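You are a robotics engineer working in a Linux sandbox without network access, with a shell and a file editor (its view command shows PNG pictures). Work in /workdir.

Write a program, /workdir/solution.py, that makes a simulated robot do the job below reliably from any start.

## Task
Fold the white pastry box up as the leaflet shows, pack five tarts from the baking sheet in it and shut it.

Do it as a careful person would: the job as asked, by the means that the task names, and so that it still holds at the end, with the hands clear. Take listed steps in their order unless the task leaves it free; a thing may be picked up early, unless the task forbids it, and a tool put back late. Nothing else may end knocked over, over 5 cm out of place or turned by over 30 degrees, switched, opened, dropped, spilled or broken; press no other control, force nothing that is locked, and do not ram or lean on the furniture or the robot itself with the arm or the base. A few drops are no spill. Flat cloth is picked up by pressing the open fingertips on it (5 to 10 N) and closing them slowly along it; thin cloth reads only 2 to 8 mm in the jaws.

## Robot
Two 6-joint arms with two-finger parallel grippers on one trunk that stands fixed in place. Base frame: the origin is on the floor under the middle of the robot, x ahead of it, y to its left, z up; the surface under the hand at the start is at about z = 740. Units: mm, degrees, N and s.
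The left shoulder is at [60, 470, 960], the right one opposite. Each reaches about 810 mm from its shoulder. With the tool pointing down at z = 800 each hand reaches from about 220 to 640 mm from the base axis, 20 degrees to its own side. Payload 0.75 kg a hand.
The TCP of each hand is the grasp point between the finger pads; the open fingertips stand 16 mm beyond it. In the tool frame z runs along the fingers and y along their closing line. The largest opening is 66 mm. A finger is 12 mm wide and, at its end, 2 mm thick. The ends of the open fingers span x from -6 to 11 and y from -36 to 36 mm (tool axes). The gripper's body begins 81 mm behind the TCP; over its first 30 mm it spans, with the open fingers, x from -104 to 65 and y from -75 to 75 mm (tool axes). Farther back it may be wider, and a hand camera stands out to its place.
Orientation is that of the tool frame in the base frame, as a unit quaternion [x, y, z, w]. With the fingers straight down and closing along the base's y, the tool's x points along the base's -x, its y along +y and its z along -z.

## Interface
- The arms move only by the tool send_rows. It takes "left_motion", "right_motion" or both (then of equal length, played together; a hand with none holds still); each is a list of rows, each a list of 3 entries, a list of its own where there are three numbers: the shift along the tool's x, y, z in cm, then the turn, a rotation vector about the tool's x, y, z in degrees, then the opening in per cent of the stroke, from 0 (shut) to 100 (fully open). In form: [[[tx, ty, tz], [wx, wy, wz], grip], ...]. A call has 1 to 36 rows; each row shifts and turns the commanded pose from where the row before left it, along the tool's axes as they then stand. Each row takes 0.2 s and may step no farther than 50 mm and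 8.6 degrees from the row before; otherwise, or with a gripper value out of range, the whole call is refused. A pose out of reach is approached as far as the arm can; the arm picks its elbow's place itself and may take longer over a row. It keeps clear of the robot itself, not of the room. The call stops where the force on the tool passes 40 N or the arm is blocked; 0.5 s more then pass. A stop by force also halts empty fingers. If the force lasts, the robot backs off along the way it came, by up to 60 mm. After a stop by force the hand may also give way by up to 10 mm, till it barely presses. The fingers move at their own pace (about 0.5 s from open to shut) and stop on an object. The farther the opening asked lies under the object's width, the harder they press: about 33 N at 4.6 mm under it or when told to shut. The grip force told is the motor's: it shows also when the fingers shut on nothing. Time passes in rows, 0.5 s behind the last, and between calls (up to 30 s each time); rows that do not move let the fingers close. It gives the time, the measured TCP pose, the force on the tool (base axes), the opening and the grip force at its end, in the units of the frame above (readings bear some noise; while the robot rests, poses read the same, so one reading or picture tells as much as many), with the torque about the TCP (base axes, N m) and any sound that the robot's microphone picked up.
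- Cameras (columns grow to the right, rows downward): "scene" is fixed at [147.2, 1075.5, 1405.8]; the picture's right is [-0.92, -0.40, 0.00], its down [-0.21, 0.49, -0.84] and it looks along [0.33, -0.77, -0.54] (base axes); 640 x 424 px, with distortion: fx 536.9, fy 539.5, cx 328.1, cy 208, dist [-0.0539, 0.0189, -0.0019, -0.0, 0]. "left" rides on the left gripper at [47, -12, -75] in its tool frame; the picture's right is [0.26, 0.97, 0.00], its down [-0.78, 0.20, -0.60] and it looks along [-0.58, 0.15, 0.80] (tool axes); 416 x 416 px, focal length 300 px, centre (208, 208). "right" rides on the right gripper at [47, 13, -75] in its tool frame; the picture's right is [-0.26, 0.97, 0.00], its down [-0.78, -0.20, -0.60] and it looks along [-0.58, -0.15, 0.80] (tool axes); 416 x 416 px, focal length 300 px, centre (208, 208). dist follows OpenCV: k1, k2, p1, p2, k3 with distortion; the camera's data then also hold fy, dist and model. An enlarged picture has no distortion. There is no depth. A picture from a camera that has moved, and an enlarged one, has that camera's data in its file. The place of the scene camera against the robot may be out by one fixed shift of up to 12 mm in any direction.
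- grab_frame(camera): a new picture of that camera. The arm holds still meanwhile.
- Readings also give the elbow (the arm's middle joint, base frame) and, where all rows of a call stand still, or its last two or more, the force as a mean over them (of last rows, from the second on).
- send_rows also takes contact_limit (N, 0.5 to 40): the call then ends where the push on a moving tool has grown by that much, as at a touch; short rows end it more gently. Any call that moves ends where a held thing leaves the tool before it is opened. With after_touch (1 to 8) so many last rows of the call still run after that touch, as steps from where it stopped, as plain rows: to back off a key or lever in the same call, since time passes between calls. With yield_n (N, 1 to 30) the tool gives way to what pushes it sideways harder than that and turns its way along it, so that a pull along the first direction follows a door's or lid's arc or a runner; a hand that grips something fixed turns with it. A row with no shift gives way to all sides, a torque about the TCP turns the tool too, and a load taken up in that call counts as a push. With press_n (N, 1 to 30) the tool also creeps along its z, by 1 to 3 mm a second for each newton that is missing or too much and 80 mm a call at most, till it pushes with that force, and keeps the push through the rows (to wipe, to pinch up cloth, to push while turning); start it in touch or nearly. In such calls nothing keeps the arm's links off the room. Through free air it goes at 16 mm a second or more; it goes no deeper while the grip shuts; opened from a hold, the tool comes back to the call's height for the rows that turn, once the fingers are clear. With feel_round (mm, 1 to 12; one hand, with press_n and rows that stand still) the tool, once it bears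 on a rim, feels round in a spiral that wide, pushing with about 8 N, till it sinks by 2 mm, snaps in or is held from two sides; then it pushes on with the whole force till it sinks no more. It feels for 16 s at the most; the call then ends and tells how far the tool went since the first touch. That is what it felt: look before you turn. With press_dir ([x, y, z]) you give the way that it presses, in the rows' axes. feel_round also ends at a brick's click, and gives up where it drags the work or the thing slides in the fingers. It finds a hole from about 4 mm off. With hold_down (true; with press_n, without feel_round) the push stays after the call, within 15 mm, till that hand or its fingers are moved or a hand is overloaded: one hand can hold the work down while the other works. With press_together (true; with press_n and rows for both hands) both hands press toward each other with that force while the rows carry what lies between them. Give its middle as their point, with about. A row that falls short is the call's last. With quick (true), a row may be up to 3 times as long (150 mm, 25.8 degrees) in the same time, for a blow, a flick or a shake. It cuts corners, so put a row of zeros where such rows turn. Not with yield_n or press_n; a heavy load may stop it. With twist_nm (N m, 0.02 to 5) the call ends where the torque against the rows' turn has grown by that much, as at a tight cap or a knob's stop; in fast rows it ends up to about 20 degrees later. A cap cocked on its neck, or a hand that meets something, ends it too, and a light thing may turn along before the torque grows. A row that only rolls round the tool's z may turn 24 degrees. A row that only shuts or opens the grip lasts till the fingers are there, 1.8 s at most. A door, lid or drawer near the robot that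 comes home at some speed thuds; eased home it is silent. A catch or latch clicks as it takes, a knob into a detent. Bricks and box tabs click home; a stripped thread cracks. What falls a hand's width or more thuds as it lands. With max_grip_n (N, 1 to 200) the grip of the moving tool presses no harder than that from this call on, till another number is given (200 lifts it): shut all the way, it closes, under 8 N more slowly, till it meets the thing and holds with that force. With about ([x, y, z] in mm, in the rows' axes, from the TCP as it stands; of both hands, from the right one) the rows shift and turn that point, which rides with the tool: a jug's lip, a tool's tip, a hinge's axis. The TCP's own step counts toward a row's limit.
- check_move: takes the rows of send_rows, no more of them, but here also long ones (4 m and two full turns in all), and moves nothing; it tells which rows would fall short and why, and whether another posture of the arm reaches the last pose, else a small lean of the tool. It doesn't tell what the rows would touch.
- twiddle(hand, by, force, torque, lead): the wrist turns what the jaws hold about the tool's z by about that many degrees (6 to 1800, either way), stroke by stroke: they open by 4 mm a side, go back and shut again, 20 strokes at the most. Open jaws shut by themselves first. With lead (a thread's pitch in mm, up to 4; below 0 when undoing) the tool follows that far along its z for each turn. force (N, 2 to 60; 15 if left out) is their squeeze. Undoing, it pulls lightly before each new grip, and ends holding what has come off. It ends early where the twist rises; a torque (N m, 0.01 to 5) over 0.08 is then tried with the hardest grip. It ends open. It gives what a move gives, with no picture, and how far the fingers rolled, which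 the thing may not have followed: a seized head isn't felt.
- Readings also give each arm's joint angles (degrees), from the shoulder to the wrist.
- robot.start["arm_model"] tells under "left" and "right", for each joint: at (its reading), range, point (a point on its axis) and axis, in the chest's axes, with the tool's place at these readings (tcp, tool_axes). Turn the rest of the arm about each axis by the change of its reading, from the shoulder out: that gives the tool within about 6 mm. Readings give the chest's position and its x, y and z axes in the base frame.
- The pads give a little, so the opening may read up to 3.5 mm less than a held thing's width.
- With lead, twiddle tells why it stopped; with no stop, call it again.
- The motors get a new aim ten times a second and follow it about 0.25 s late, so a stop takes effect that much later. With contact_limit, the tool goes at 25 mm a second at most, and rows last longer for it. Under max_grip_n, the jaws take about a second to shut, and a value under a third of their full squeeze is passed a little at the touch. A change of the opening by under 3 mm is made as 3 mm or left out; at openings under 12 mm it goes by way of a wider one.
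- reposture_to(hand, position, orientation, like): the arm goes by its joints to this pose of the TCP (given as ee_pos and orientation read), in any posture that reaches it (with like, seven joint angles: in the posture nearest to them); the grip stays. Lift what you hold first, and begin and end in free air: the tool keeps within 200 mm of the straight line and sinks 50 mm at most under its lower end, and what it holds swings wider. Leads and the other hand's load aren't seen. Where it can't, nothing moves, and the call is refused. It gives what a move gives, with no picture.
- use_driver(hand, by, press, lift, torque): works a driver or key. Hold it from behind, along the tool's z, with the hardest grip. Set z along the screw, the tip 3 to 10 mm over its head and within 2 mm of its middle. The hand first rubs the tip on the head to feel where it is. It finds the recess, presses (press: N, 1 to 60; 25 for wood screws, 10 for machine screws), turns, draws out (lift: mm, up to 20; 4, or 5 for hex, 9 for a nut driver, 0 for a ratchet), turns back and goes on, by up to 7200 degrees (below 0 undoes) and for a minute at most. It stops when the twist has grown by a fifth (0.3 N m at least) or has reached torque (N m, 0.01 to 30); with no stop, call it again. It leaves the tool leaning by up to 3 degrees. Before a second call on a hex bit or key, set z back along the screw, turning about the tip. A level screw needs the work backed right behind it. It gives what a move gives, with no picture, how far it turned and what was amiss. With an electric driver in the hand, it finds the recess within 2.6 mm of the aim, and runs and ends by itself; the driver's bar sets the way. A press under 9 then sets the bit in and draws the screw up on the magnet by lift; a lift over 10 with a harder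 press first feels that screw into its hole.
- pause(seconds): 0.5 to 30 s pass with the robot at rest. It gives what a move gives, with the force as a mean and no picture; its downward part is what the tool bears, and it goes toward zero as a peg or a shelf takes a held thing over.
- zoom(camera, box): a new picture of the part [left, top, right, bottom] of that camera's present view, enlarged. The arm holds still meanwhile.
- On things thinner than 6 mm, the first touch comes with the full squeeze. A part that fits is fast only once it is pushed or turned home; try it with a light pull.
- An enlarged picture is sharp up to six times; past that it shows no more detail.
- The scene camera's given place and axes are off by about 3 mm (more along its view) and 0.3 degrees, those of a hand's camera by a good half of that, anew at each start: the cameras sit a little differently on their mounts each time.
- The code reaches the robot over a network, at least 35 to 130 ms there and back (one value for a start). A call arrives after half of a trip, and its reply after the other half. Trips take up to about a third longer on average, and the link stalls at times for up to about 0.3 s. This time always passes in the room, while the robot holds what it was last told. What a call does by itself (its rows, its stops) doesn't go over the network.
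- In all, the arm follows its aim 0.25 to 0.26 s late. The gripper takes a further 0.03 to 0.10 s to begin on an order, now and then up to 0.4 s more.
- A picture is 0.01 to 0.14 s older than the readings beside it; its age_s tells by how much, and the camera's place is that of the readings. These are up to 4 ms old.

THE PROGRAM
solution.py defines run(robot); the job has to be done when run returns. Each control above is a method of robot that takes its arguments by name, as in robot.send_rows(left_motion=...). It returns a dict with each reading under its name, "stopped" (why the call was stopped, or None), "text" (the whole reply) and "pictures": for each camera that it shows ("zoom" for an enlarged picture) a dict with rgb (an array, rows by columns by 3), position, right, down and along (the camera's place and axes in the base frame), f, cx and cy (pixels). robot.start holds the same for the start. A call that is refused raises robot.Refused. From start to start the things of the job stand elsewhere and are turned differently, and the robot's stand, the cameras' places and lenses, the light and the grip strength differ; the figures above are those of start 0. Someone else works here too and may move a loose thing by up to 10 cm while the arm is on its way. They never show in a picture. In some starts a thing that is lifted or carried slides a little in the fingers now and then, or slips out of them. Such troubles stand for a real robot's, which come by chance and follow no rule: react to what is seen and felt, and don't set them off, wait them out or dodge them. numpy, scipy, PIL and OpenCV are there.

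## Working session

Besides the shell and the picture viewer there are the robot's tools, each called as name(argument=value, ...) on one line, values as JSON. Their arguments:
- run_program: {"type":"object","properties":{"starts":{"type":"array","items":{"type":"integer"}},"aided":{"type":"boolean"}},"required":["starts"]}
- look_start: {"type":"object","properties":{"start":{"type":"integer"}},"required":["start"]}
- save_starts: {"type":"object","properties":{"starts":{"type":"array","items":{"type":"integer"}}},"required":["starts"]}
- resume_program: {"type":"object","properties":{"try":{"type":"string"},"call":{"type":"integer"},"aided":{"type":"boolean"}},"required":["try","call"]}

Start 0 reads:
clock: 0.0
left_ee_pos: [338.2, 99.1, 1018.4]
left_orientation: [0.002, 1.0, 0.005, -0.005]
left_wrist_force: [-0.7, 0.5, -0.4]
left_ft_torque: [0.03, 0.01, -0.03]
left_finger_gap: 66.0
left_grip_force: 0.1
left_joint angles: [53.1, 21.8, 0.0, 67.9, 0.1, 91.2, 52.8]
left_elbow: [160.2, 336.9, 1216.8]
right_ee_pos: [357.9, -214.8, 1059.3]
right_orientation: [-0.001, 1.0, -0.004, -0.005]
right_wrist_force: [0.5, 0.0, 0.4]
right_ft_torque: [-0.06, 0.04, 0.01]
right_finger_gap: 66.0
right_grip_force: 0.0
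right_joint angles: [40.6, 6.9, 0.0, 81.4, 0.0, 92.5, 40.4]
right_elbow: [132.0, -408.1, 1250.9]
chest position: [0.0, 0.0, 960.0]
chest axes: [[1.0, -0.0002, 0.0], [0.0002, 1.0, 0.0], [0.0, 0.0, 1.0]]
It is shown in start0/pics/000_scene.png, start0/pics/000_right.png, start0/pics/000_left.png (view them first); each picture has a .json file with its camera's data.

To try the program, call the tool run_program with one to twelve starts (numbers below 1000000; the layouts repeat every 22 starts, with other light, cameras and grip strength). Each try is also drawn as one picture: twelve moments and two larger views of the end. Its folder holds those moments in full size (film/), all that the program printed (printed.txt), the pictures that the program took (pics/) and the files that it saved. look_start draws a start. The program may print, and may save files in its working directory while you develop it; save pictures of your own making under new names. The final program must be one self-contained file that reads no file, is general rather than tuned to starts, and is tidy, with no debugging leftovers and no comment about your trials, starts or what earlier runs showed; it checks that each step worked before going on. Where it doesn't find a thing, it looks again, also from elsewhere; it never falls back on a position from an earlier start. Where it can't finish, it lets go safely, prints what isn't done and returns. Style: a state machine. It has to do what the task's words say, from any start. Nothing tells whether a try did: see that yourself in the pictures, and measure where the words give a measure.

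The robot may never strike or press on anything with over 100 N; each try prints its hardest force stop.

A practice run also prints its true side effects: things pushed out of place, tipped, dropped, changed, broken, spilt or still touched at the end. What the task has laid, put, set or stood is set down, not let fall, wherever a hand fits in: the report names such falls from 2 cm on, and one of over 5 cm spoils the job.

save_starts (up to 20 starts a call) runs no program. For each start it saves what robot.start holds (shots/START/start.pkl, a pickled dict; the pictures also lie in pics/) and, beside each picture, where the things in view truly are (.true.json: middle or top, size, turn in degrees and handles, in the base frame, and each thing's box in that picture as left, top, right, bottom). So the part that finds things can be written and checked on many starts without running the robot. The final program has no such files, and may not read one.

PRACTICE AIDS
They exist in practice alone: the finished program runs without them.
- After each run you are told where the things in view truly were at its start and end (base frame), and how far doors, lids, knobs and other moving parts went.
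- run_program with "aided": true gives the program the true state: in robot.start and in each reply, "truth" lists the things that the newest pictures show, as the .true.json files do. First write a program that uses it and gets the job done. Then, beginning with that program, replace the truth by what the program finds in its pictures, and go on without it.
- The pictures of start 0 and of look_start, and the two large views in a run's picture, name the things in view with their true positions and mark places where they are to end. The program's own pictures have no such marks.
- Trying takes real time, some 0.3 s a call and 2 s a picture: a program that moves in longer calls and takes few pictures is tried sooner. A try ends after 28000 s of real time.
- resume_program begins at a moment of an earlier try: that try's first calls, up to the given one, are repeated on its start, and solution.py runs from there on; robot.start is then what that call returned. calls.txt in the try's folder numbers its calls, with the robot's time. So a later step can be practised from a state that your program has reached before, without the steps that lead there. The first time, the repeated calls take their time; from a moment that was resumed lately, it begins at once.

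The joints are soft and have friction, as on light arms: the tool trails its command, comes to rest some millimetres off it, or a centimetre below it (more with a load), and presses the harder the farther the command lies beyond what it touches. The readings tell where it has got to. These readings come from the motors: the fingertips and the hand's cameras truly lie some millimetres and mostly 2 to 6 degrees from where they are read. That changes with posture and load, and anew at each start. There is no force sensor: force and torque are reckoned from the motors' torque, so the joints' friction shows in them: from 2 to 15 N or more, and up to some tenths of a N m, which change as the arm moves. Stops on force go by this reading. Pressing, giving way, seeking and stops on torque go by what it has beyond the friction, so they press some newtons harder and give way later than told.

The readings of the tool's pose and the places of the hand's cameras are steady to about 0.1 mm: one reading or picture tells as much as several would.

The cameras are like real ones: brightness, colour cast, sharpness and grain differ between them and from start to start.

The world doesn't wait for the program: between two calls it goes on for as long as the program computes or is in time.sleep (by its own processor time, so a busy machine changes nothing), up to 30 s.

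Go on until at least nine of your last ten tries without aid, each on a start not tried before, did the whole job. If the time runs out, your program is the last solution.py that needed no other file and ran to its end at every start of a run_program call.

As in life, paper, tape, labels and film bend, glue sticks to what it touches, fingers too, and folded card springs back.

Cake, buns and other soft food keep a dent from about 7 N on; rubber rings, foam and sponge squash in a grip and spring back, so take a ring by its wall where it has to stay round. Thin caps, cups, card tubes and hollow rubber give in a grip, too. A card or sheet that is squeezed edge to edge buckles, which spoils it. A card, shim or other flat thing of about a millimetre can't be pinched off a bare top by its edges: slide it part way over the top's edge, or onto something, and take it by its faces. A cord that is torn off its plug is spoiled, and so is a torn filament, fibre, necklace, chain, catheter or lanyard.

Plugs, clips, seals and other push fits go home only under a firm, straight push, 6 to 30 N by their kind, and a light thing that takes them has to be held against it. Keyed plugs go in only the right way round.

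```bash
cd /workdir; ls -laR . | head -50; for f in start0/pics/*.json; do echo $f; cat $f; echo; done; nproc; free -g; python3 -c "import cv2, scipy, numpy; print(cv2.__version__, scipy.__version__, numpy.__version__)"
```

```text
.:
total 16
drwxr-xr-x  4 agent agent 4096 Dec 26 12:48 .
drwxr-xr-x 22 root  root  4096 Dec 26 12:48 ..
drwxr-xr-x  2 agent agent 4096 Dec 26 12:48 pics
drwxr-xr-x  3 agent agent 4096 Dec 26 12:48 start0

./pics:
total 8
drwxr-xr-x 2 agent agent 4096 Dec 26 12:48 .
drwxr-xr-x 4 agent agent 4096 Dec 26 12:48 ..

./start0:
total 12
drwxr-xr-x 3 agent agent 4096 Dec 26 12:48 .
drwxr-xr-x 4 agent agent 4096 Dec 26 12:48 ..
drwxr-xr-x 2 agent agent 4096 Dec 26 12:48 pics

./start0/pics:
total 860
drwxr-xr-x 2 agent agent   4096 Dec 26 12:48 .
drwxr-xr-x 3 agent agent   4096 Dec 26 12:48 ..
-rw-r--r-- 1 agent agent    194 Jan  1  1970 000_left.json
-rw-r--r-- 1 agent agent 240571 Jan  1  1970 000_left.png
-rw-r--r-- 1 agent agent    198 Jan  1  1970 000_right.json
-rw-r--r-- 1 agent agent 207714 Jan  1  1970 000_right.png
-rw-r--r-- 1 agent agent    273 Jan  1  1970 000_scene.json
-rw-r--r-- 1 agent agent 406250 Jan  1  1970 000_scene.png
start0/pics/000_left.json
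{"position": [291.8, 86.7, 1093.9], "right": [-0.2528, 0.9674, 0.0125], "down": [0.782, 0.1968, 0.5914], "along": [0.5697, 0.1592, -0.8063], "f": 299.5, "cx": 208.0, "cy": 208.0, "age_s": 0.049}
start0/pics/000_right.json
{"position": [311.4, -201.4, 1136.1], "right": [0.2528, 0.9674, -0.0123], "down": [0.7822, -0.1969, 0.5911], "along": [0.5695, -0.159, -0.8065], "f": 299.5, "cx": 208.0, "cy": 208.0, "age_s": 0.023}
start0/pics/000_scene.json
{"position": [147.2, 1075.5, 1405.8], "right": [-0.9184, -0.3957, 0.0], "down": [-0.213, 0.4943, -0.8428], "along": [0.3335, -0.774, -0.5382], "f": 536.9, "cx": 328.1, "cy": 208.0, "fy": 539.5, "dist": [-0.0539, 0.0189, -0.0019, -0.0, 0], "model": "radial", "age_s": 0.035}
2
               total        used        free      shared  buff/cache   available
Mem:               3           0           3           0           0           3
Swap:              0           0           0
4.12.0 1.16.1 2.3.5
```

View /workdir/start0/pics/000_scene.png

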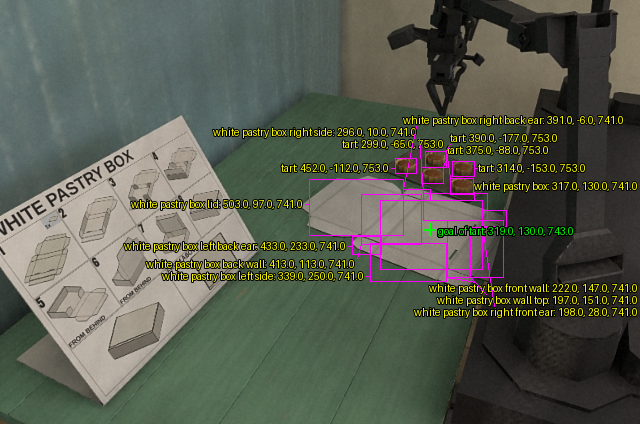

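View /workdir/start0/pics/000_right.png

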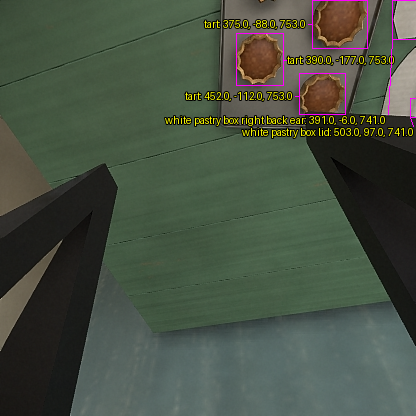

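View /workdir/start0/pics/000_left.png

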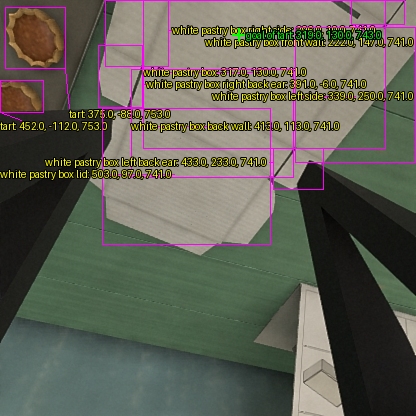

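save_starts(starts=[0,1,2,3,4,5,6,7,8,9,10,11,12,13,14,15,16,17,18,19])

```text
shots/0: start.pkl, pics/000_scene.true.json, pics/000_right.true.json, pics/000_left.true.json
shots/1: start.pkl, pics/000_scene.true.json, pics/000_right.true.json, pics/000_left.true.json
shots/2: start.pkl, pics/000_scene.true.json, pics/000_right.true.json, pics/000_left.true.json
shots/3: start.pkl, pics/000_scene.true.json, pics/000_right.true.json, pics/000_left.true.json
shots/4: start.pkl, pics/000_scene.true.json, pics/000_right.true.json, pics/000_left.true.json
shots/5: start.pkl, pics/000_scene.true.json, pics/000_right.true.json, pics/000_left.true.json
shots/6: start.pkl, pics/000_scene.true.json, pics/000_right.true.json, pics/000_left.true.json
shots/7: start.pkl, pics/000_scene.true.json, pics/000_right.true.json, pics/000_left.true.json
shots/8: start.pkl, pics/000_scene.true.json, pics/000_right.true.json, pics/000_left.true.json
shots/9: start.pkl, pics/000_scene.true.json, pics/000_right.true.json, pics/000_left.true.json
shots/10: start.pkl, pics/000_scene.true.json, pics/000_right.true.json, pics/000_left.true.json
shots/11: start.pkl, pics/000_scene.true.json, pics/000_right.true.json, pics/000_left.true.json
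shots/12: start.pkl, pics/000_scene.true.json, pics/000_right.true.json, pics/000_left.true.json
shots/13: start.pkl, pics/000_scene.true.json, pics/000_right.true.json, pics/000_left.true.json
shots/14: start.pkl, pics/000_scene.true.json, pics/000_right.true.json, pics/000_left.true.json
shots/15: start.pkl, pics/000_scene.true.json, pics/000_right.true.json, pics/000_left.true.json
shots/16: start.pkl, pics/000_scene.true.json, pics/000_right.true.json, pics/000_left.true.json
shots/17: start.pkl, pics/000_scene.true.json, pics/000_right.true.json, pics/000_left.true.json
shots/18: start.pkl, pics/000_scene.true.json, pics/000_right.true.json, pics/000_left.true.json
shots/19: start.pkl, pics/000_scene.true.json, pics/000_right.true.json, pics/000_left.true.json
```

```bash
cd /workdir; cat > solution.py <<'EOF'
import numpy as np, pickle
from PIL import Image
def run(robot):
    s=robot.start
    print({k:v for k,v in s.items() if k not in('pictures',)})
    for i,b in enumerate([[0,110,300,410],[0,110,160,270],[100,110,260,270],[0,250,160,410],[100,220,260,380],[290,130,530,310],[290,160,410,260],[400,180,520,290],[370,130,490,210]]):
        r=robot.zoom(camera='scene',box=b)
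        p=r['pictures']['zoom']
        print(r['text'])
        print({k:(v.shape if k=='rgb' else v) for k,v in p.items()})
    print(dir(robot))
EOF
```

```text
(no output)
```

run_program(starts=[0], aided=true)

```text
start 0: the program ran to its end; ended at 1 s after 9 calls; force stops 0; side effects: none; picture: runs/002_start0/film.png
truly, at the start (base frame, mm): white pastry box middle [317.0, 130.0, 741.0], turned -100.0 degrees; tart middle [375.0, -88.0, 753.0], turned -27.0 degrees; white pastry box inside top [319.0, 130.0, 743.0], turned -100.0 degrees; tart middle [314.0, -153.0, 753.0], turned -67.0 degrees; tart middle [299.0, -65.0, 753.0], turned -107.0 degrees; tart middle [452.0, -112.0, 753.0], turned 53.0 degrees; tart middle [390.0, -177.0, 753.0], turned 13.0 degrees; white pastry box back wall middle [413.0, 113.0, 741.0], turned to -0.0 degrees (shut 90.0, open 0.0); white pastry box right side middle [296.0, 10.0, 741.0], turned to 0.0 degrees (shut 90.0, open 0.0); white pastry box right back ear middle [391.0, -6.0, 741.0], turned to 0.0 degrees (shut 90.0, open 0.0); white pastry box front wall middle [222.0, 147.0, 741.0], turned to -0.0 degrees (shut 90.0, open 0.0); white pastry box wall top middle [197.0, 151.0, 741.0], turned to -0.0 degrees (shut 90.0, open 0.0); white pastry box right front ear middle [198.0, 28.0, 741.0], turned to -0.0 degrees (shut 90.0, open 0.0); white pastry box left side middle [339.0, 250.0, 741.0], turned to 0.0 degrees (shut 90.0, open 0.0); white pastry box lid middle [503.0, 97.0, 741.0], turned to -0.0 degrees (shut 90.0, open 0.0); white pastry box left back ear middle [433.0, 233.0, 741.0], turned to 0.0 degrees (shut 90.0, open 0.0)
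truly, at the end (base frame, mm): white pastry box middle [317.0, 130.0, 741.0], turned -100.0 degrees; tart middle [375.0, -88.0, 753.0], turned -27.0 degrees; white pastry box inside top [319.0, 130.0, 743.0], turned -100.0 degrees; tart middle [314.0, -153.0, 753.0], turned -67.0 degrees; tart middle [299.0, -65.0, 753.0], turned -107.0 degrees; tart middle [452.0, -112.0, 753.0], turned 53.0 degrees; tart middle [390.0, -177.0, 753.0], turned 13.0 degrees; white pastry box back wall middle [413.0, 113.0, 741.0], turned to -0.0 degrees (shut 90.0, open 0.0); white pastry box right side middle [296.0, 10.0, 741.0], turned to 0.0 degrees (shut 90.0, open 0.0); white pastry box right back ear middle [391.0, -6.0, 741.0], turned to 0.0 degrees (shut 90.0, open 0.0); white pastry box front wall middle [222.0, 147.0, 741.0], turned to -0.0 degrees (shut 90.0, open 0.0); white pastry box wall top middle [197.0, 151.0, 741.0], turned to -0.0 degrees (shut 90.0, open 0.0); white pastry box right front ear middle [198.0, 28.0, 741.0], turned to -0.0 degrees (shut 90.0, open 0.0); white pastry box left side middle [339.0, 250.0, 741.0], turned to 0.0 degrees (shut 90.0, open 0.0); white pastry box lid middle [503.0, 97.0, 741.0], turned to -0.0 degrees (shut 90.0, open 0.0); white pastry box left back ear middle [433.0, 233.0, 741.0], turned to 0.0 degrees (shut 90.0, open 0.0)
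truly, parts that move: white pastry box back wall turns from 90 (shut) to 0 (open) degrees: -0 at the start, -0 to -0 on the way, -0 at the end; white pastry box right side turns from 90 (shut) to 0 (open) degrees: 0 at the start, 0 to 0 on the way, 0 at the end; white pastry box right back ear turns from 90 (shut) to 0 (open) degrees: 0 at the start, 0 to 0 on the way, 0 at the end; white pastry box front wall turns from 90 (shut) to 0 (open) degrees: -0 at the start, -0 to -0 on the way, -0 at the end; white pastry box wall top turns from 90 (shut) to 0 (open) degrees: -0 at the start, -0 to -0 on the way, -0 at the end; white pastry box right front ear turns from 90 (shut) to 0 (open) degrees: -0 at the start, -0 to -0 on the way, -0 at the end; white pastry box left side turns from 90 (shut) to 0 (open) degrees: 0 at the start, 0 to 0 on the way, 0 at the end; white pastry box lid turns from 90 (shut) to 0 (open) degrees: -0 at the start, -0 to -0 on the way, -0 at the end
5, 1405.8]), 'right': array([-0.9184, -0.3957,  0.    ]), 'down': array([-0.213 ,  0.4943, -0.8428]), 'along': array([ 0.3335, -0.774 , -0.5382]), 'f': 1410.1, 'cx': 712.0, 'cy': 258.0, 'age_s': 0.04, 'rgb': (422, 640, 3)}
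2.57 times; it has an f, cx and cy of its own
{'position': array([ 147.2, 1075.5, 1405.8]), 'right': array([-0.9184, -0.3957,  0.    ]), 'down': array([-0.213 ,  0.4943, -0.8428]), 'along': array([ 0.3335, -0.774 , -0.5382]), 'f': 1378.3, 'cx': 864.6, 'cy': -108.4, 'age_s': 0.03, 'rgb': (422, 640, 3)}
2.60 times; it has an f, cx and cy of its own
{'position': array([ 147.2, 1075.5, 1405.8]), 'right': array([-0.9184, -0.3957,  0.    ]), 'down': array([-0.213 ,  0.4943, -0.8428]), 'along': array([ 0.3335, -0.774 , -0.5382]), 'f': 1398.3, 'cx': 710.4, 'cy': -31.2, 'age_s': 0.031, 'rgb': (422, 640, 3)}
2.34 times; it has an f, cx and cy of its own
{'position': array([ 147.2, 1075.5, 1405.8]), 'right': array([-0.9184, -0.3957,  0.    ]), 'down': array([-0.213 ,  0.4943, -0.8428]), 'along': array([ 0.3335, -0.774 , -0.5382]), 'f': 1254.4, 'cx': 126.3, 'cy': 182.3, 'age_s': 0.031, 'rgb': (422, 640, 3)}
4.24 times; it has an f, cx and cy of its own
{'position': array([ 147.2, 1075.5, 1405.8]), 'right': array([-0.9184, -0.3957,  0.    ]), 'down': array([-0.213 ,  0.4943, -0.8428]), 'along': array([ 0.3335, -0.774 , -0.5382]), 'f': 2274.7, 'cx': 226.8, 'cy': 202.5, 'age_s': 0.041, 'rgb': (422, 640, 3)}
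3.83 times; it has an f, cx and cy of its own
{'position': array([ 147.2, 1075.5, 1405.8]), 'right': array([-0.9184, -0.3957,  0.    ]), 'down': array([-0.213 ,  0.4943, -0.8428]), 'along': array([ 0.3335, -0.774 , -0.5382]), 'f': 2055.9, 'cx': -188.4, 'cy': 106.6, 'age_s': 0.032, 'rgb': (422, 640, 3)}
5.28 times; it has an f, cx and cy of its own
{'position': array([ 147.2, 1075.5, 1405.8]), 'right': array([-0.9184, -0.3957,  0.    ]), 'down': array([-0.213 ,  0.4943, -0.8428]), 'along': array([ 0.3335, -0.774 , -0.5382]), 'f': 2835.0, 'cx': -220.6, 'cy': 411.2, 'age_s': 0.032, 'rgb': (422, 640, 3)}
['Refused', '__class__', '__delattr__', '__dict__', '__dir__', '__doc__', '__eq__', '__firstlineno__', '__format__', '__ge__', '__getattr__', '__getattribute__', '__getstate__', '__gt__', '__hash__', '__init__', '__init_subclass__', '__le__', '__lt__', '__module__', '__ne__', '__new__', '__reduce__', '__reduce_ex__', '__repr__', '__setattr__', '__sizeof__', '__static_attributes__', '__str__', '__subclasshook__', '__weakref__', '_answer', '_n', 'start']
```

```bash
cd /workdir; ls -R runs/002_start0; head -c 7000 runs/002_start0/printed.txt; cat runs/002_start0/calls.txt; cat shots/0/pics/000_scene.true.json
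```

```text
runs/002_start0:
calls.txt
film
film.png
pics
printed.txt
solution.py

runs/002_start0/film:
00_0s.png
01_0s.png
02_0s.png
03_0s.png
04_0s.png
05_0s.png
06_1s.png
07_1s.png
08_1s.png
09_1s.png
10_1s.png
11_1s.png

runs/002_start0/pics:
000_left.json
000_left.png
000_right.json
000_right.png
000_scene.json
000_scene.png
001_zoom.json
001_zoom.png
002_zoom.json
002_zoom.png
003_zoom.json
003_zoom.png
004_zoom.json
004_zoom.png
005_zoom.json
005_zoom.png
006_zoom.json
006_zoom.png
007_zoom.json
007_zoom.png
008_zoom.json
008_zoom.png
009_zoom.json
009_zoom.png
{'stopped': None, 'text': 'clock: 0.0\nleft_ee_pos: [338.2, 99.1, 1018.4]\nleft_orientation: [0.002, 1.0, 0.005, -0.005]\nleft_wrist_force: [-0.7, 0.5, -0.4]\nleft_ft_torque: [0.03, 0.01, -0.03]\nleft_finger_gap: 66.0\nleft_grip_force: 0.1\nleft_joint angles: [53.1, 21.8, 0.0, 67.9, 0.1, 91.2, 52.8]\nleft_elbow: [160.2, 336.9, 1216.8]\nright_ee_pos: [357.9, -214.8, 1059.3]\nright_orientation: [-0.001, 1.0, -0.004, -0.005]\nright_wrist_force: [0.5, 0.0, 0.4]\nright_ft_torque: [-0.06, 0.04, 0.01]\nright_finger_gap: 66.0\nright_grip_force: 0.0\nright_joint angles: [40.6, 6.9, 0.0, 81.4, 0.0, 92.5, 40.4]\nright_elbow: [132.0, -408.1, 1250.9]\nchest position: [0.0, 0.0, 960.0]\nchest axes: [[1.0, -0.0002, 0.0], [0.0002, 1.0, 0.0], [0.0, 0.0, 1.0]]', 'clock': 0.0, 'left_ee_pos': [338.2, 99.1, 1018.4], 'left_orientation': [0.002, 1.0, 0.005, -0.005], 'left_wrist_force': [-0.7, 0.5, -0.4], 'left_ft_torque': [0.03, 0.01, -0.03], 'left_finger_gap': 66.0, 'left_grip_force': 0.1, 'left_joint angles': [53.1, 21.8, 0.0, 67.9, 0.1, 91.2, 52.8], 'left_elbow': [160.2, 336.9, 1216.8], 'right_ee_pos': [357.9, -214.8, 1059.3], 'right_orientation': [-0.001, 1.0, -0.004, -0.005], 'right_wrist_force': [0.5, 0.0, 0.4], 'right_ft_torque':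 [-0.06, 0.04, 0.01], 'right_finger_gap': 66.0, 'right_grip_force': 0.0, 'right_joint angles': [40.6, 6.9, 0.0, 81.4, 0.0, 92.5, 40.4], 'right_elbow': [132.0, -408.1, 1250.9], 'chest position': [0.0, 0.0, 960.0], 'chest axes': [[1.0, -0.0002, 0.0], [0.0002, 1.0, 0.0], [0.0, 0.0, 1.0]], 'truth': [{'name': 'white pastry box', 'centre': [317.0, 130.0, 741.0], 'size': [198.0, 148.0, 3.0], 'yaw': -100.0, 'tilt': 0, 'foot_top_z': [740.0, 743.0]}, {'name': 'tart', 'centre': [375.0, -88.0, 753.0], 'size': [54.0, 54.0, 18.0], 'yaw': -27.0, 'tilt': 0, 'foot_top_z': [744.0, 762.0]}, {'name': 'white pastry box inside', 'top': [319.0, 130.0, 743.0], 'size': [171.0, 111.0], 'yaw': -100.0}, {'name': 'tart', 'centre': [314.0, -153.0, 753.0], 'size': [54.0, 54.0, 18.0], 'yaw': -67.0, 'tilt': 0, 'foot_top_z': [744.0, 762.0]}, {'name': 'tart', 'centre': [299.0, -65.0, 753.0], 'size': [54.0, 54.0, 18.0], 'yaw': -107.0, 'tilt': 0, 'foot_top_z': [744.0, 762.0]}, {'name': 'tart', 'centre': [452.0, -112.0, 753.0], 'size': [54.0, 54.0, 18.0], 'yaw': 53.0, 'tilt': 0, 'foot_top_z': [744.0, 762.0]}, {'name': 'tart', 'centre': [390.0, -177.0, 753.0], 'size': [54.0, 54.0, 18.0], 'yaw': 13.0, 'tilt': 0, 'foot_top_z': [744.0, 762.0]}, {'name': 'white pastry box back wall', 'centre': [413.0, 113.0, 741.0], 'moves': 'turns', 'axis': [-0.17, -0.98, 0.0], 'pivot': [390.0, 117.0, 741.0], 'now': -0.0, 'shut_open': [90.0, 0.0]}, {'name': 'white pastry box right side', 'centre': [296.0, 10.0, 741.0], 'moves': 'turns', 'axis': [-0.98, 0.17, 0.0], 'pivot': [300.0, 32.0, 741.0], 'now': 0.0, 'shut_open': [90.0, 0.0]}, {'name': 'white pastry box right back ear', 'centre': [391.0, -6.0, 741.0], 'handles': [[410.0, -6.0, 741.0]], 'moves': 'turns', 'axis': [-0.17, -0.98, 0.0], 'pivot': [366.0, -3.0, 741.0], 'now': 0.0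, 'shut_open': [90.0, 0.0]}, {'name': 'white pastry box front wall', 'centre': [222.0, 147.0, 741.0], 'moves': 'turns', 'axis': [0.17, 0.98, 0.0], 'pivot': [244.0, 143.0, 741.0], 'now': -0.0, 'shut_open': [90.0, 0.0]}, {'name': 'white pastry box wall top', 'centre': [197.0, 151.0, 741.0], 'moves': 'turns', 'axis': [0.17, 0.98, 0.0], 'pivot': [200.0, 151.0, 741.0], 'now': -0.0, 'shut_open': [90.0, 0.0]}, {'name': 'white pastry box right front ear', 'centre': [198.0, 28.0, 741.0], 'handles': [[177.0, 36.0, 741.0]], 'moves': 'turns', 'axis': [0.17, 0.98, 0.0], 'pivot': [226.0, 22.0, 741.0], 'now': -0.0, 'shut_open': [90.0, 0.0]}, {'name': 'white pastry box left side', 'centre': [339.0, 250.0, 741.0], 'moves': 'turns', 'axis': [0.98, -0.17, 0.0], 'pivot': [335.0, 227.0, 741.0], 'now': 0.0, 'shut_open': [90.0, 0.0]}, {'name': 'white pastry box lid', 'centre': [503.0, 97.0, 741.0], 'moves': 'turns', 'axis': [-0.17, -0.98, 0.0], 'pivot': [435.0, 109.0, 741.0], 'now': -0.0, 'shut_open': [90.0, 0.0]}, {'name': 'white pastry box left back ear', 'centre': [433.0, 233.0, 741.0], 'handles': [[450.0, 220.0, 741.0]], 'moves': 'turns', 'axis': [-0.17, -0.98, 0.0], 'pivot': [408.0, 238.0, 741.0], 'now': 0.0, 'shut_open': [90.0, 0.0]}], 'arm_model': {'left': {'at': [53.08, 21.76, 0.0, 67.91, 0.14, 91.24, 52.81], 'range': [[-175.0, 175.0], [-104.0, 70.0], [0.0, 0.0], [2.0, 178.0], [-175.0, 175.0], [-105.0, 126.0], [-175.0, 175.0]], 'point': [[60.0, 470.0, -48.0], [60.0, 470.0, 0.0], [60.0, 470.0, 0.0], [160.0, 336.9, 256.5], [280.2, 177.0, 257.7], [340.3, 97.0, 258.2], [339.1, 98.2, 153.5]], 'axis': [[0.0, 0.0, -1.0], [0.7994, 0.6007, 0.0], [0.0, 0.0, 0.0], [0.7994, 0.6007, 0.0], [-0.6007, 0.7994, -0.0057], [0.7994, 0.6007, -0.0025], [0.0115, -0.0112, 0.9999]], 'slides': [False, False, False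, False, False, False, False], 'tcp': [338.0, 99.3, 58.5], 'tool_axes': [[-0.9999, 0.0038, 0.0108], [0.004, 0.9999, 0.0112], [-0.0107, 0.0112, -0.9999]]}, 'right': {'at': [40.58, 6.93, 0.0, 81.45, 0.04, 92.48, 40.39], 'range': [[-175.0, 175.0], [-104.0, 70.0], [0.0, 0.0], [2.0, 178.0], [-175.0, 175.0], [-105.0, 126.0], [-175.0, 175.0]], 'point': [[60.0, -470.0, -48.1], [60.0, -470.0, 0.0], [60.0, -470.0, 0.0], [132.4, -408.0, 290.6], [284.2, -277.9, 296.3], [360.1, -212.9, 299.1], [358.9, -213.9, 194.4]], 'axis': [[0.0, 0.0, 1.0], [-0.6506, 0.7594, 0.0], [0.0, 0.0, 0.0], [-0.6506, 0.7594, 0.0], [0.7591, 0.6503, 0.0283], [-0.6506, 0.7594, 0.0006], [-0.0117, -0.0092, -0.9999]], 'slides': [False, False, False, False, False, False, False], 'tcp': [357.9, -214.7, 99.4], 'tool_axes': [[-0.9999, -0.0025, 0.011], [-0.0026, 1.0, -0.0092], [-0.0109, -0.0092, -0.9999]]}}}
1.38 times; it has an f, cx and cy of its own
{'position': array([ 147.2, 1075.5, 1405.8]), 'right': array([-0.9184, -0.3957,  0.    ]), 'down': array([-0.213 ,  0.4943, -0.8428]), 'along': array([ 0.3335, -0.774 , -0.5382]), 'f': 741.9, 'cx': 465.3, 'cy': 136.6, 'age_s': 0.029, 'rgb': (422, 640, 3)}
2.60 times; it has an f, cx and cy of its own
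{'position': array([ 147.2, 1075.5, 1405.8]), 'right': array([-0.9184, -0.3957,  0.    ]), 'down': array([-0.213 ,  0.4943, -0.8428]), 'along': array([ 0.3335, -0.774 , -0.5382]), 'f': 1397.6, 'cx': 876.7, 'cy': 257.5, 'age_s': 0.039, 'rgb': (422, 640, 3)}
2.63 times; it has an f, cx and cy of its own
{'position': array([ 147.2, 1075.5, 1405.8]), 'right': array([-0.9184, -0.3957,  0.    ]), 'down': array([-0.213 ,  0.4943, -0.8428]), 'along': array([ 0.3335, -0.774 , -0.5382]), 'f': 1410.1, 'cx': 712.0, 'cy': 258.0, 'age_s': 0.04, 'rgb': (422, 640, 3)}
2.57 times; it has an f, cx and cy of its own
{'position': array([ 147.2, 1075.5, 1405.8]), 'right': array([-0.9184, -0.3957,  0.    ]), 'down': array([-0.213 ,  0.4943, -0.8428]), 'along': array([ 0.3335, -0.774 , -0.5382]), 'f': 1378.3, 'cx': 864.6, 'cy': -108.4, 'age_s': 0.03, 'rgb': (422, 640, 3)}
2.60 times; it has an f, cx and cy of its own
{'position': array([ 147.2, 1075.1 0.1 s zoom
2 0.2 s zoom
3 0.3 s zoom
4 0.4 s zoom
5 0.5 s zoom
6 0.6 s zoom
7 0.7 s zoom
8 0.8 s zoom
9 0.9 s zoom
{"time_s": 0.0, "things": [{"name": "white pastry box", "centre": [317.0, 130.0, 741.0], "size": [198.0, 148.0, 3.0], "yaw": -100.0, "tilt": 0, "foot_top_z": [740.0, 743.0], "box": [380, 200, 482, 269]}, {"name": "tart", "centre": [375.0, -88.0, 753.0], "size": [54.0, 54.0, 18.0], "yaw": -27.0, "tilt": 0, "foot_top_z": [744.0, 762.0], "box": [421, 167, 443, 183]}, {"name": "white pastry box inside", "top": [319.0, 130.0, 743.0], "size": [171.0, 111.0], "yaw": -100.0}, {"name": "tart", "centre": [314.0, -153.0, 753.0], "size": [54.0, 54.0, 18.0], "yaw": -67.0, "tilt": 0, "foot_top_z": [744.0, 762.0], "box": [452, 161, 474, 176]}, {"name": "tart", "centre": [299.0, -65.0, 753.0], "size": [54.0, 54.0, 18.0], "yaw": -107.0, "tilt": 0, "foot_top_z":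 [744.0, 762.0], "box": [450, 178, 473, 194]}, {"name": "tart", "centre": [452.0, -112.0, 753.0], "size": [54.0, 54.0, 18.0], "yaw": 53.0, "tilt": 0, "foot_top_z": [744.0, 762.0], "box": [395, 158, 416, 173]}, {"name": "tart", "centre": [390.0, -177.0, 753.0], "size": [54.0, 54.0, 18.0], "yaw": 13.0, "tilt": 0, "foot_top_z": [744.0, 762.0], "box": [425, 151, 446, 167]}, {"name": "white pastry box back wall", "centre": [413.0, 113.0, 741.0], "moves": "turns", "axis": [-0.17, -0.98, 0.0], "pivot": [390.0, 117.0, 741.0], "now": -0.0, "shut_open": [90.0, 0.0], "box": [361, 194, 421, 244]}, {"name": "white pastry box right side", "centre": [296.0, 10.0, 741.0], "moves": "turns", "axis": [-0.98, 0.17, 0.0], "pivot": [300.0, 32.0, 741.0], "now": 0.0, "shut_open": [90.0, 0.0], "box": [423, 193, 487, 220]}, {"name": "white pastry box right back ear", "centre": [391.0, -6.0, 741.0], "handles": [[410.0, -6.0, 741.0]], "moves": "turns", "axis": [-0.17, -0.98, 0.0], "pivot": [366.0, -3.0, 741.0], "now": 0.0, "shut_open": [90.0, 0.0], "box": [403, 189, 430, 200]}, {"name": "white pastry box front wall", "centre": [222.0, 147.0, 741.0], "moves": "turns", "axis": [0.17, 0.98, 0.0], "pivot": [244.0, 143.0, 741.0], "now": -0.0, "shut_open": [90.0, 0.0], "box": [447, 220, 503, 277]}, {"name": "white pastry box wall top", "centre": [197.0, 151.0, 741.0], "moves": "turns", "axis": [0.17, 0.98, 0.0], "pivot": [200.0, 151.0, 741.0], "now": -0.0, "shut_open": [90.0, 0.0], "box": [470, 227, 503, 277]}, {"name": "white pastry box right front ear", "centre": [198.0, 28.0, 741.0], "handles": [[177.0, 36.0, 741.0]], "moves": "turns", "axis": [0.17, 0.98, 0.0], "pivot": [226.0, 22.0, 741.0], "now": -0.0, "shut_open": [90.0, 0.0], "box": [482, 210, 506, 226]}, {"name": "white pastry box left side", "centre":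 [339.0, 250.0, 741.0], "moves": "turns", "axis": [0.98, -0.17, 0.0], "pivot": [335.0, 227.0, 741.0], "now": 0.0, "shut_open": [90.0, 0.0], "box": [370, 243, 446, 281]}, {"name": "white pastry box lid", "centre": [503.0, 97.0, 741.0], "moves": "turns", "axis": [-0.17, -0.98, 0.0], "pivot": [435.0, 109.0, 741.0], "now": -0.0, "shut_open": [90.0, 0.0], "box": [309, 179, 403, 235]}, {"name": "white pastry box left back ear", "centre": [433.0, 233.0, 741.0], "handles": [[450.0, 220.0, 741.0]], "moves": "turns", "axis": [-0.17, -0.98, 0.0], "pivot": [408.0, 238.0, 741.0], "now": 0.0, "shut_open": [90.0, 0.0], "box": [352, 236, 381, 254]}]}
```

View /workdir/runs/002_start0/pics/001_zoom.png

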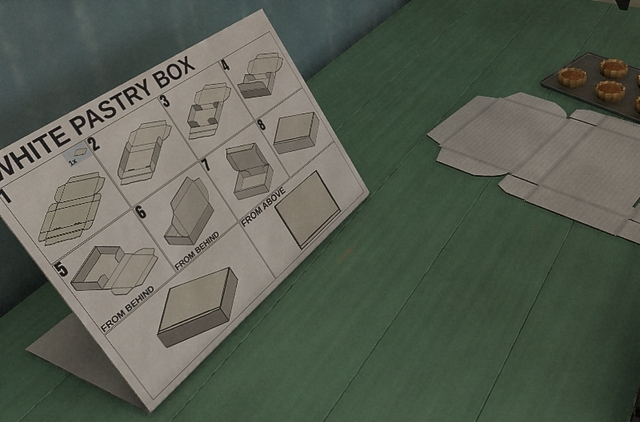

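View /workdir/runs/002_start0/pics/006_zoom.png

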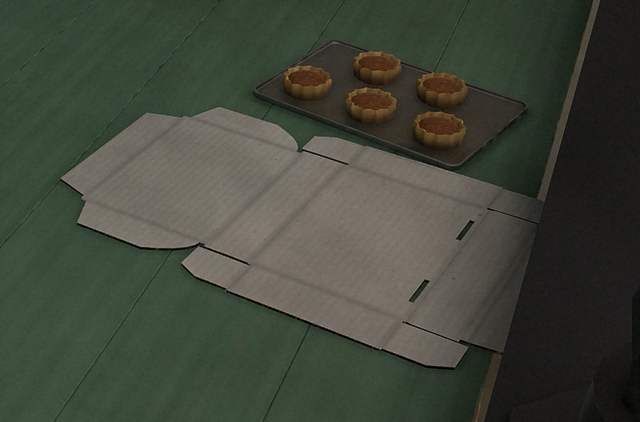

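View /workdir/runs/002_start0/film.png

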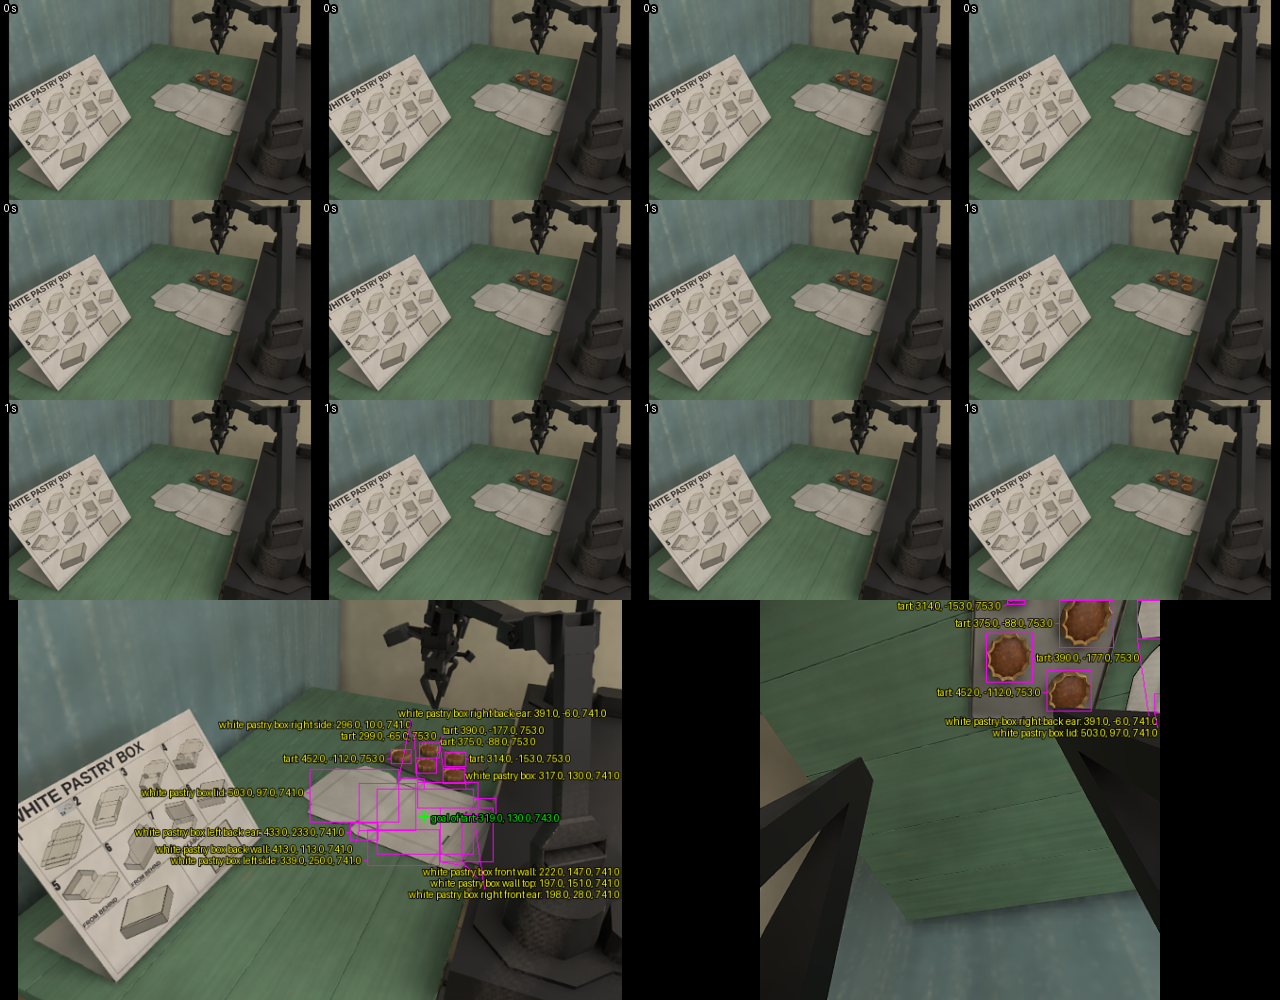

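```bash
cd /workdir; mkdir -p dev; cat > dev/mont.py <<'EOF'
import pickle, numpy as np, json
from PIL import Image, ImageDraw
for part in range(2):
    W=Image.new('RGB',(640*3,424*4))
    for i in range(10):
        s=pickle.load(open(f'shots/{part*10+i}/start.pkl','rb'))
        im=Image.fromarray(s['pictures']['scene']['rgb'])
        ImageDraw.Draw(im).text((5,5),str(part*10+i),fill='yellow')
        W.paste(im,((i%3)*640,(i//3)*424))
    W.save(f'dev/m{part}.png')
for i in range(20):
    s=pickle.load(open(f'shots/{i}/start.pkl','rb'))
    t={}
    for c in ['scene','left','right']:
        for th in json.load(open(f'shots/{i}/pics/000_{c}.true.json'))['things']:
            t[(th['name'],tuple(th.get('centre',th.get('top'))))]=th
    b=[v for k,v in t.items() if k[0]=='white pastry box'][0]
    tarts=[v for k,v in t.items() if k[0]=='tart']
    print(i,b['centre'],b['size'],b['yaw'],b['foot_top_z'],len(tarts),[x['centre'][:2] for x in tarts],tarts[0]['size'])
    print('   ',s['pictures']['scene']['position'],s['pictures']['scene']['along'],s['left_ee_pos'],s['right_ee_pos'],s['chest position'], sorted(set(k[0].replace('white pastry box ','') for k in t)))
EOF
python3 dev/mont.py
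```

```text
0 [317.0, 130.0, 741.0] [198.0, 148.0, 3.0] -100.0 [740.0, 743.0] 5 [[375.0, -88.0], [314.0, -153.0], [299.0, -65.0], [452.0, -112.0], [390.0, -177.0]] [54.0, 54.0, 18.0]
    [ 147.2 1075.5 1405.8] [ 0.3335 -0.774  -0.5382] [338.2, 99.1, 1018.4] [357.9, -214.8, 1059.3] [0.0, 0.0, 960.0] ['back wall', 'front wall', 'inside', 'left back ear', 'left side', 'lid', 'right back ear', 'right front ear', 'right side', 'tart', 'wall top', 'white pastry box']
1 [402.0, 285.0, 741.0] [198.0, 148.0, 3.0] -93.0 [740.0, 743.0] 5 [[316.0, -176.0], [312.0, -96.0], [394.0, -132.0], [308.0, -16.0], [390.0, -52.0]] [54.0, 54.0, 18.0]
    [  70.5 1035.1 1411.1] [ 0.3941 -0.6941 -0.6025] [316.4, 157.7, 1026.6] [343.8, -79.3, 1018.1] [-0.3, -0.1, 959.9] ['back wall', 'baking sheet', 'front wall', 'inner wall', 'inside', 'left front ear', 'right back ear', 'right front ear', 'right side', 'tart', 'wall top', 'white pastry box']
2 [387.0, 241.0, 741.0] [198.0, 148.0, 3.0] -88.0 [740.0, 743.0] 5 [[484.0, -177.0], [478.0, -97.0], [401.0, -143.0], [396.0, -63.0], [473.0, -17.0]] [54.0, 54.0, 18.0]
    [ 161.4 1284.  1724.8] [ 0.2258 -0.7339 -0.6407] [353.3, 222.0, 990.0] [278.9, -74.1, 1047.8] [0.0, 0.1, 960.0] ['back wall', 'front wall', 'inner wall', 'inside', 'left front ear', 'left side', 'right back ear', 'right front ear', 'right side', 'tart', 'wall top', 'white pastry box']
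3 [433.0, 244.0, 741.0] [198.0, 148.0, 3.0] -67.0 [740.0, 743.0] 5 [[324.0, -3.0], [412.0, -19.0], [368.0, -157.0], [434.0, -96.0], [346.0, -80.0]] [54.0, 54.0, 18.0]
    [ 318.5 1037.5 1633.2] [ 0.1692 -0.6246 -0.7624] [317.6, 153.9, 1039.9] [323.1, -141.5, 1022.8] [-0.1, 0.0, 960.1] ['back wall', 'baking sheet', 'front wall', 'inner wall', 'inside', 'left front ear', 'left side', 'right front ear', 'right side', 'tart', 'wall top', 'white pastry box']
4 [365.0, 339.0, 741.0] [198.0, 148.0, 3.0] -87.0 [740.0, 743.0] 5 [[331.0, -10.0], [424.0, -140.0], [466.0, -61.0], [378.0, -75.0], [419.0, 4.0]] [54.0, 54.0, 18.0]
    [ -21.9  909.3 1657.1] [ 0.423  -0.4843 -0.7658] [351.4, 226.4, 1064.2] [347.4, -58.2, 1002.0] [0.0, 0.1, 960.1] ['back wall', 'baking sheet', 'front wall', 'inner wall', 'inside', 'right back ear', 'right front ear', 'right lid wing', 'right side', 'tart', 'wall top', 'white pastry box']
5 [396.0, 208.0, 741.0] [198.0, 148.0, 3.0] -77.0 [740.0, 743.0] 5 [[370.0, -147.0], [286.0, -117.0], [428.0, -92.0], [402.0, -7.0], [344.0, -62.0]] [54.0, 54.0, 18.0]
    [-133.3  943.1 1515. ] [ 0.4547 -0.5707 -0.6837] [326.3, 134.0, 999.4] [327.2, -131.2, 1029.4] [-0.1, -0.1, 960.0] ['back wall', 'baking sheet', 'front wall', 'inner wall', 'inside', 'left front ear', 'right back ear', 'right front ear', 'right side', 'tart', 'wall top', 'white pastry box']
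6 [377.0, 318.0, 741.0] [198.0, 148.0, 3.0] -90.0 [740.0, 743.0] 5 [[514.0, -13.0], [489.0, -99.0], [455.0, 41.0], [430.0, -45.0], [572.0, -68.0]] [54.0, 54.0, 18.0]
    [ 169.9  921.  1636.5] [ 0.3383 -0.5776 -0.7429] [316.1, 157.8, 1061.2] [343.8, -78.2, 1018.5] [-0.0, 0.0, 959.9] ['back wall', 'baking sheet', 'front wall', 'inner wall', 'inside', 'right back ear', 'right front ear', 'right lid wing', 'right side', 'tart', 'wall top', 'white pastry box']
7 [323.0, 147.0, 741.0] [198.0, 148.0, 3.0] -58.0 [740.0, 743.0] 5 [[347.0, -352.0], [423.0, -305.0], [332.0, -193.0], [415.0, -226.0], [339.0, -273.0]] [54.0, 54.0, 18.0]
    [ 153.6 1005.3 1494.3] [ 0.2571 -0.6929 -0.6737] [287.7, 19.5, 1070.9] [365.3, -371.4, 1028.5] [-0.1, 0.1, 960.0] ['back wall', 'baking sheet', 'front wall', 'inner wall', 'inside', 'left front ear', 'right back ear', 'right front ear', 'right side', 'tart', 'wall top', 'white pastry box']
8 [300.0, 224.0, 741.0] [198.0, 148.0, 3.0] -100.0 [740.0, 743.0] 5 [[382.0, -93.0], [519.0, -140.0], [470.0, -77.0], [422.0, -13.0], [431.0, -157.0]] [54.0, 54.0, 18.0]
    [ 189.7 1062.9 1535.8] [ 0.2625 -0.6697 -0.6947] [328.2, 129.9, 1047.0] [277.4, -80.1, 1062.3] [0.0, 0.0, 960.0] ['back wall', 'baking sheet', 'front wall', 'inside', 'lid', 'right back ear', 'right front ear', 'right lid wing', 'right side', 'tart', 'wall top', 'white pastry box']
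9 [252.0, 225.0, 741.0] [198.0, 148.0, 3.0] -88.0 [740.0, 743.0] 5 [[415.0, -145.0], [338.0, -123.0], [321.0, -35.0], [475.0, -79.0], [398.0, -57.0]] [54.0, 54.0, 18.0]
    [ 169.5  975.3 1601.2] [ 0.2029 -0.6596 -0.7237] [379.7, 171.2, 983.7] [266.4, -110.8, 1070.2] [0.0, -0.0, 960.1] ['back wall', 'inside', 'left back ear', 'left lid wing', 'left side', 'lid', 'lid flap', 'right back ear', 'right lid wing', 'right side', 'tart', 'white pastry box']
10 [315.0, 187.0, 741.0] [198.0, 148.0, 3.0] -82.0 [740.0, 743.0] 5 [[552.0, -124.0], [629.0, -142.0], [474.0, -106.0], [531.0, -37.0], [609.0, -55.0]] [54.0, 54.0, 18.0]
    [  57.5 1122.3 1268. ] [ 0.4435 -0.7883 -0.4264] [268.8, 105.7, 1071.9] [331.6, -709.9, 1020.5] [0.0, -0.0, 960.1] ['back wall', 'front wall', 'inside', 'left back ear', 'left front ear', 'left side', 'right back ear', 'right front ear', 'right side', 'tart', 'wall top', 'white pastry box']
11 [347.0, 117.0, 741.0] [198.0, 148.0, 3.0] -72.0 [740.0, 743.0] 5 [[454.0, -216.0], [381.0, -183.0], [523.0, -160.0], [451.0, -126.0], [378.0, -93.0]] [54.0, 54.0, 18.0]
    [  43.5  714.3 1700.8] [ 0.36   -0.444  -0.8205] [279.3, 71.2, 1046.4] [388.8, -222.7, 1008.3] [0.0, -0.0, 959.9] ['back wall', 'baking sheet', 'front wall', 'inner wall', 'inside', 'left front ear', 'left side', 'right front ear', 'right side', 'tart', 'wall top', 'white pastry box']
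12 [340.0, 175.0, 741.0] [198.0, 148.0, 3.0] -84.0 [740.0, 743.0] 5 [[380.0, -123.0], [440.0, -69.0], [464.0, -156.0], [523.0, -102.0], [404.0, -209.0]] [54.0, 54.0, 18.0]
    [ 195.2  953.3 1602.2] [ 0.2476 -0.634  -0.7326] [409.2, 200.4, 988.5] [321.5, -145.3, 1031.4] [0.1, 0.1, 959.8] ['back wall', 'front wall', 'inside', 'left back ear', 'left lid wing', 'left side', 'lid', 'right back ear', 'right lid wing', 'right side', 'tart', 'white pastry box']
13 [332.0, 233.0, 741.0] [198.0, 148.0, 3.0] -122.0 [740.0, 743.0] 5 [[483.0, -57.0], [584.0, -182.0], [496.0, -201.0], [533.0, -120.0], [446.0, -139.0]] [54.0, 54.0, 18.0]
    [-173.7 -672.4 2292.2] [ 0.3642  0.4803 -0.7979] [376.0, 180.5, 982.1] [309.7, -170.1, 1063.9] [0.1, 0.0, 960.1] ['back wall', 'front wall', 'inside', 'left back ear', 'left lid wing', 'left side', 'lid', 'right back ear', 'right lid wing', 'right side', 'tart', 'white pastry box']
14 [293.0, 112.0, 741.0] [198.0, 148.0, 3.0] -72.0 [740.0, 743.0] 5 [[303.0, -139.0], [435.0, -199.0], [345.0, -207.0], [392.0, -131.0], [388.0, -275.0]] [54.0, 54.0, 18.0]
    [ -62.3 -300.  1688.3] [ 0.4433  0.3711 -0.8159] [349.8, 43.3, 1030.1] [325.0, -262.3, 1054.2] [-0.0, -0.1, 959.8] ['back wall', 'baking sheet', 'front wall', 'inside', 'left side', 'lid', 'right back ear', 'right front ear', 'right lid wing', 'right side', 'tart', 'white pastry box']
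15 [338.0, 277.0, 741.0] [198.0, 148.0, 3.0] -87.0 [740.0, 743.0] 5 [[497.0, -5.0], [357.0, -37.0], [387.0, -121.0], [412.0, 21.0], [442.0, -63.0]] [54.0, 54.0, 18.0]
    [ 144.3 1161.6 1443.3] [ 0.2644 -0.7266 -0.6342] [349.5, 229.3, 1073.1] [340.8, -89.0, 1011.8] [0.1, 0.1, 960.0] ['back wall', 'baking sheet', 'front wall', 'inner wall', 'inside', 'left side', 'right back ear', 'right front ear', 'right side', 'tart', 'wall top', 'white pastry box']
16 [348.0, 258.0, 741.0] [198.0, 148.0, 3.0] -104.0 [740.0, 743.0] 5 [[525.0, -43.0], [394.0, -135.0], [446.0, -1.0], [381.0, -47.0], [460.0, -89.0]] [54.0, 54.0, 18.0]
    [ -22.3 1040.8 1445.7] [ 0.5422 -0.6129 -0.5748] [372.9, 185.5, 990.3] [276.1, -84.6, 1064.6] [-0.0, -0.1, 959.9] ['back wall', 'front wall', 'inside', 'left side', 'lid', 'right back ear', 'right front ear', 'right lid wing', 'right side', 'tart', 'wall top', 'white pastry box']
17 [312.0, 84.0, 741.0] [198.0, 148.0, 3.0] -87.0 [740.0, 743.0] 5 [[490.0, -304.0], [403.0, -281.0], [474.0, -225.0], [458.0, -147.0], [388.0, -202.0]] [54.0, 54.0, 18.0]
    [ -96.9 -223.  1733.9] [ 0.5301  0.2652 -0.8054] [344.7, 69.2, 964.3] [409.3, -338.3, 1058.6] [0.1, -0.2, 960.0] ['back wall', 'front wall', 'inside', 'left back ear', 'left side', 'lid', 'right back ear', 'right front ear', 'right lid wing', 'right side', 'tart', 'white pastry box']
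18 [320.0, 159.0, 741.0] [198.0, 148.0, 3.0] -69.0 [740.0, 743.0] 5 [[328.0, -102.0], [329.0, -191.0], [400.0, -66.0], [400.0, -155.0], [472.0, -119.0]] [54.0, 54.0, 18.0]
    [  24.6 1018.2 1415.7] [ 0.3323 -0.7018 -0.6301] [334.8, 112.7, 1050.1] [394.4, -237.0, 1033.2] [-0.1, 0.1, 960.0] ['back wall', 'baking sheet', 'front wall', 'inner wall', 'inside', 'left side', 'right back ear', 'right front ear', 'right side', 'tart', 'wall top', 'white pastry box']
19 [396.0, 314.0, 741.0] [198.0, 148.0, 3.0] -95.0 [740.0, 743.0] 5 [[437.0, -59.0], [445.0, -139.0], [513.0, -12.0], [430.0, 20.0], [520.0, -92.0]] [54.0, 54.0, 18.0]
    [-641.9 -727.5 1756.7] [ 0.646   0.5586 -0.5201] [415.3, 232.5, 1000.9] [282.2, -62.1, 1062.6] [0.1, -0.1, 959.9] ['back wall', 'front wall', 'inner wall', 'inside', 'lid', 'right back ear', 'right front ear', 'right lid wing', 'right side', 'tart', 'wall top', 'white pastry box']
```

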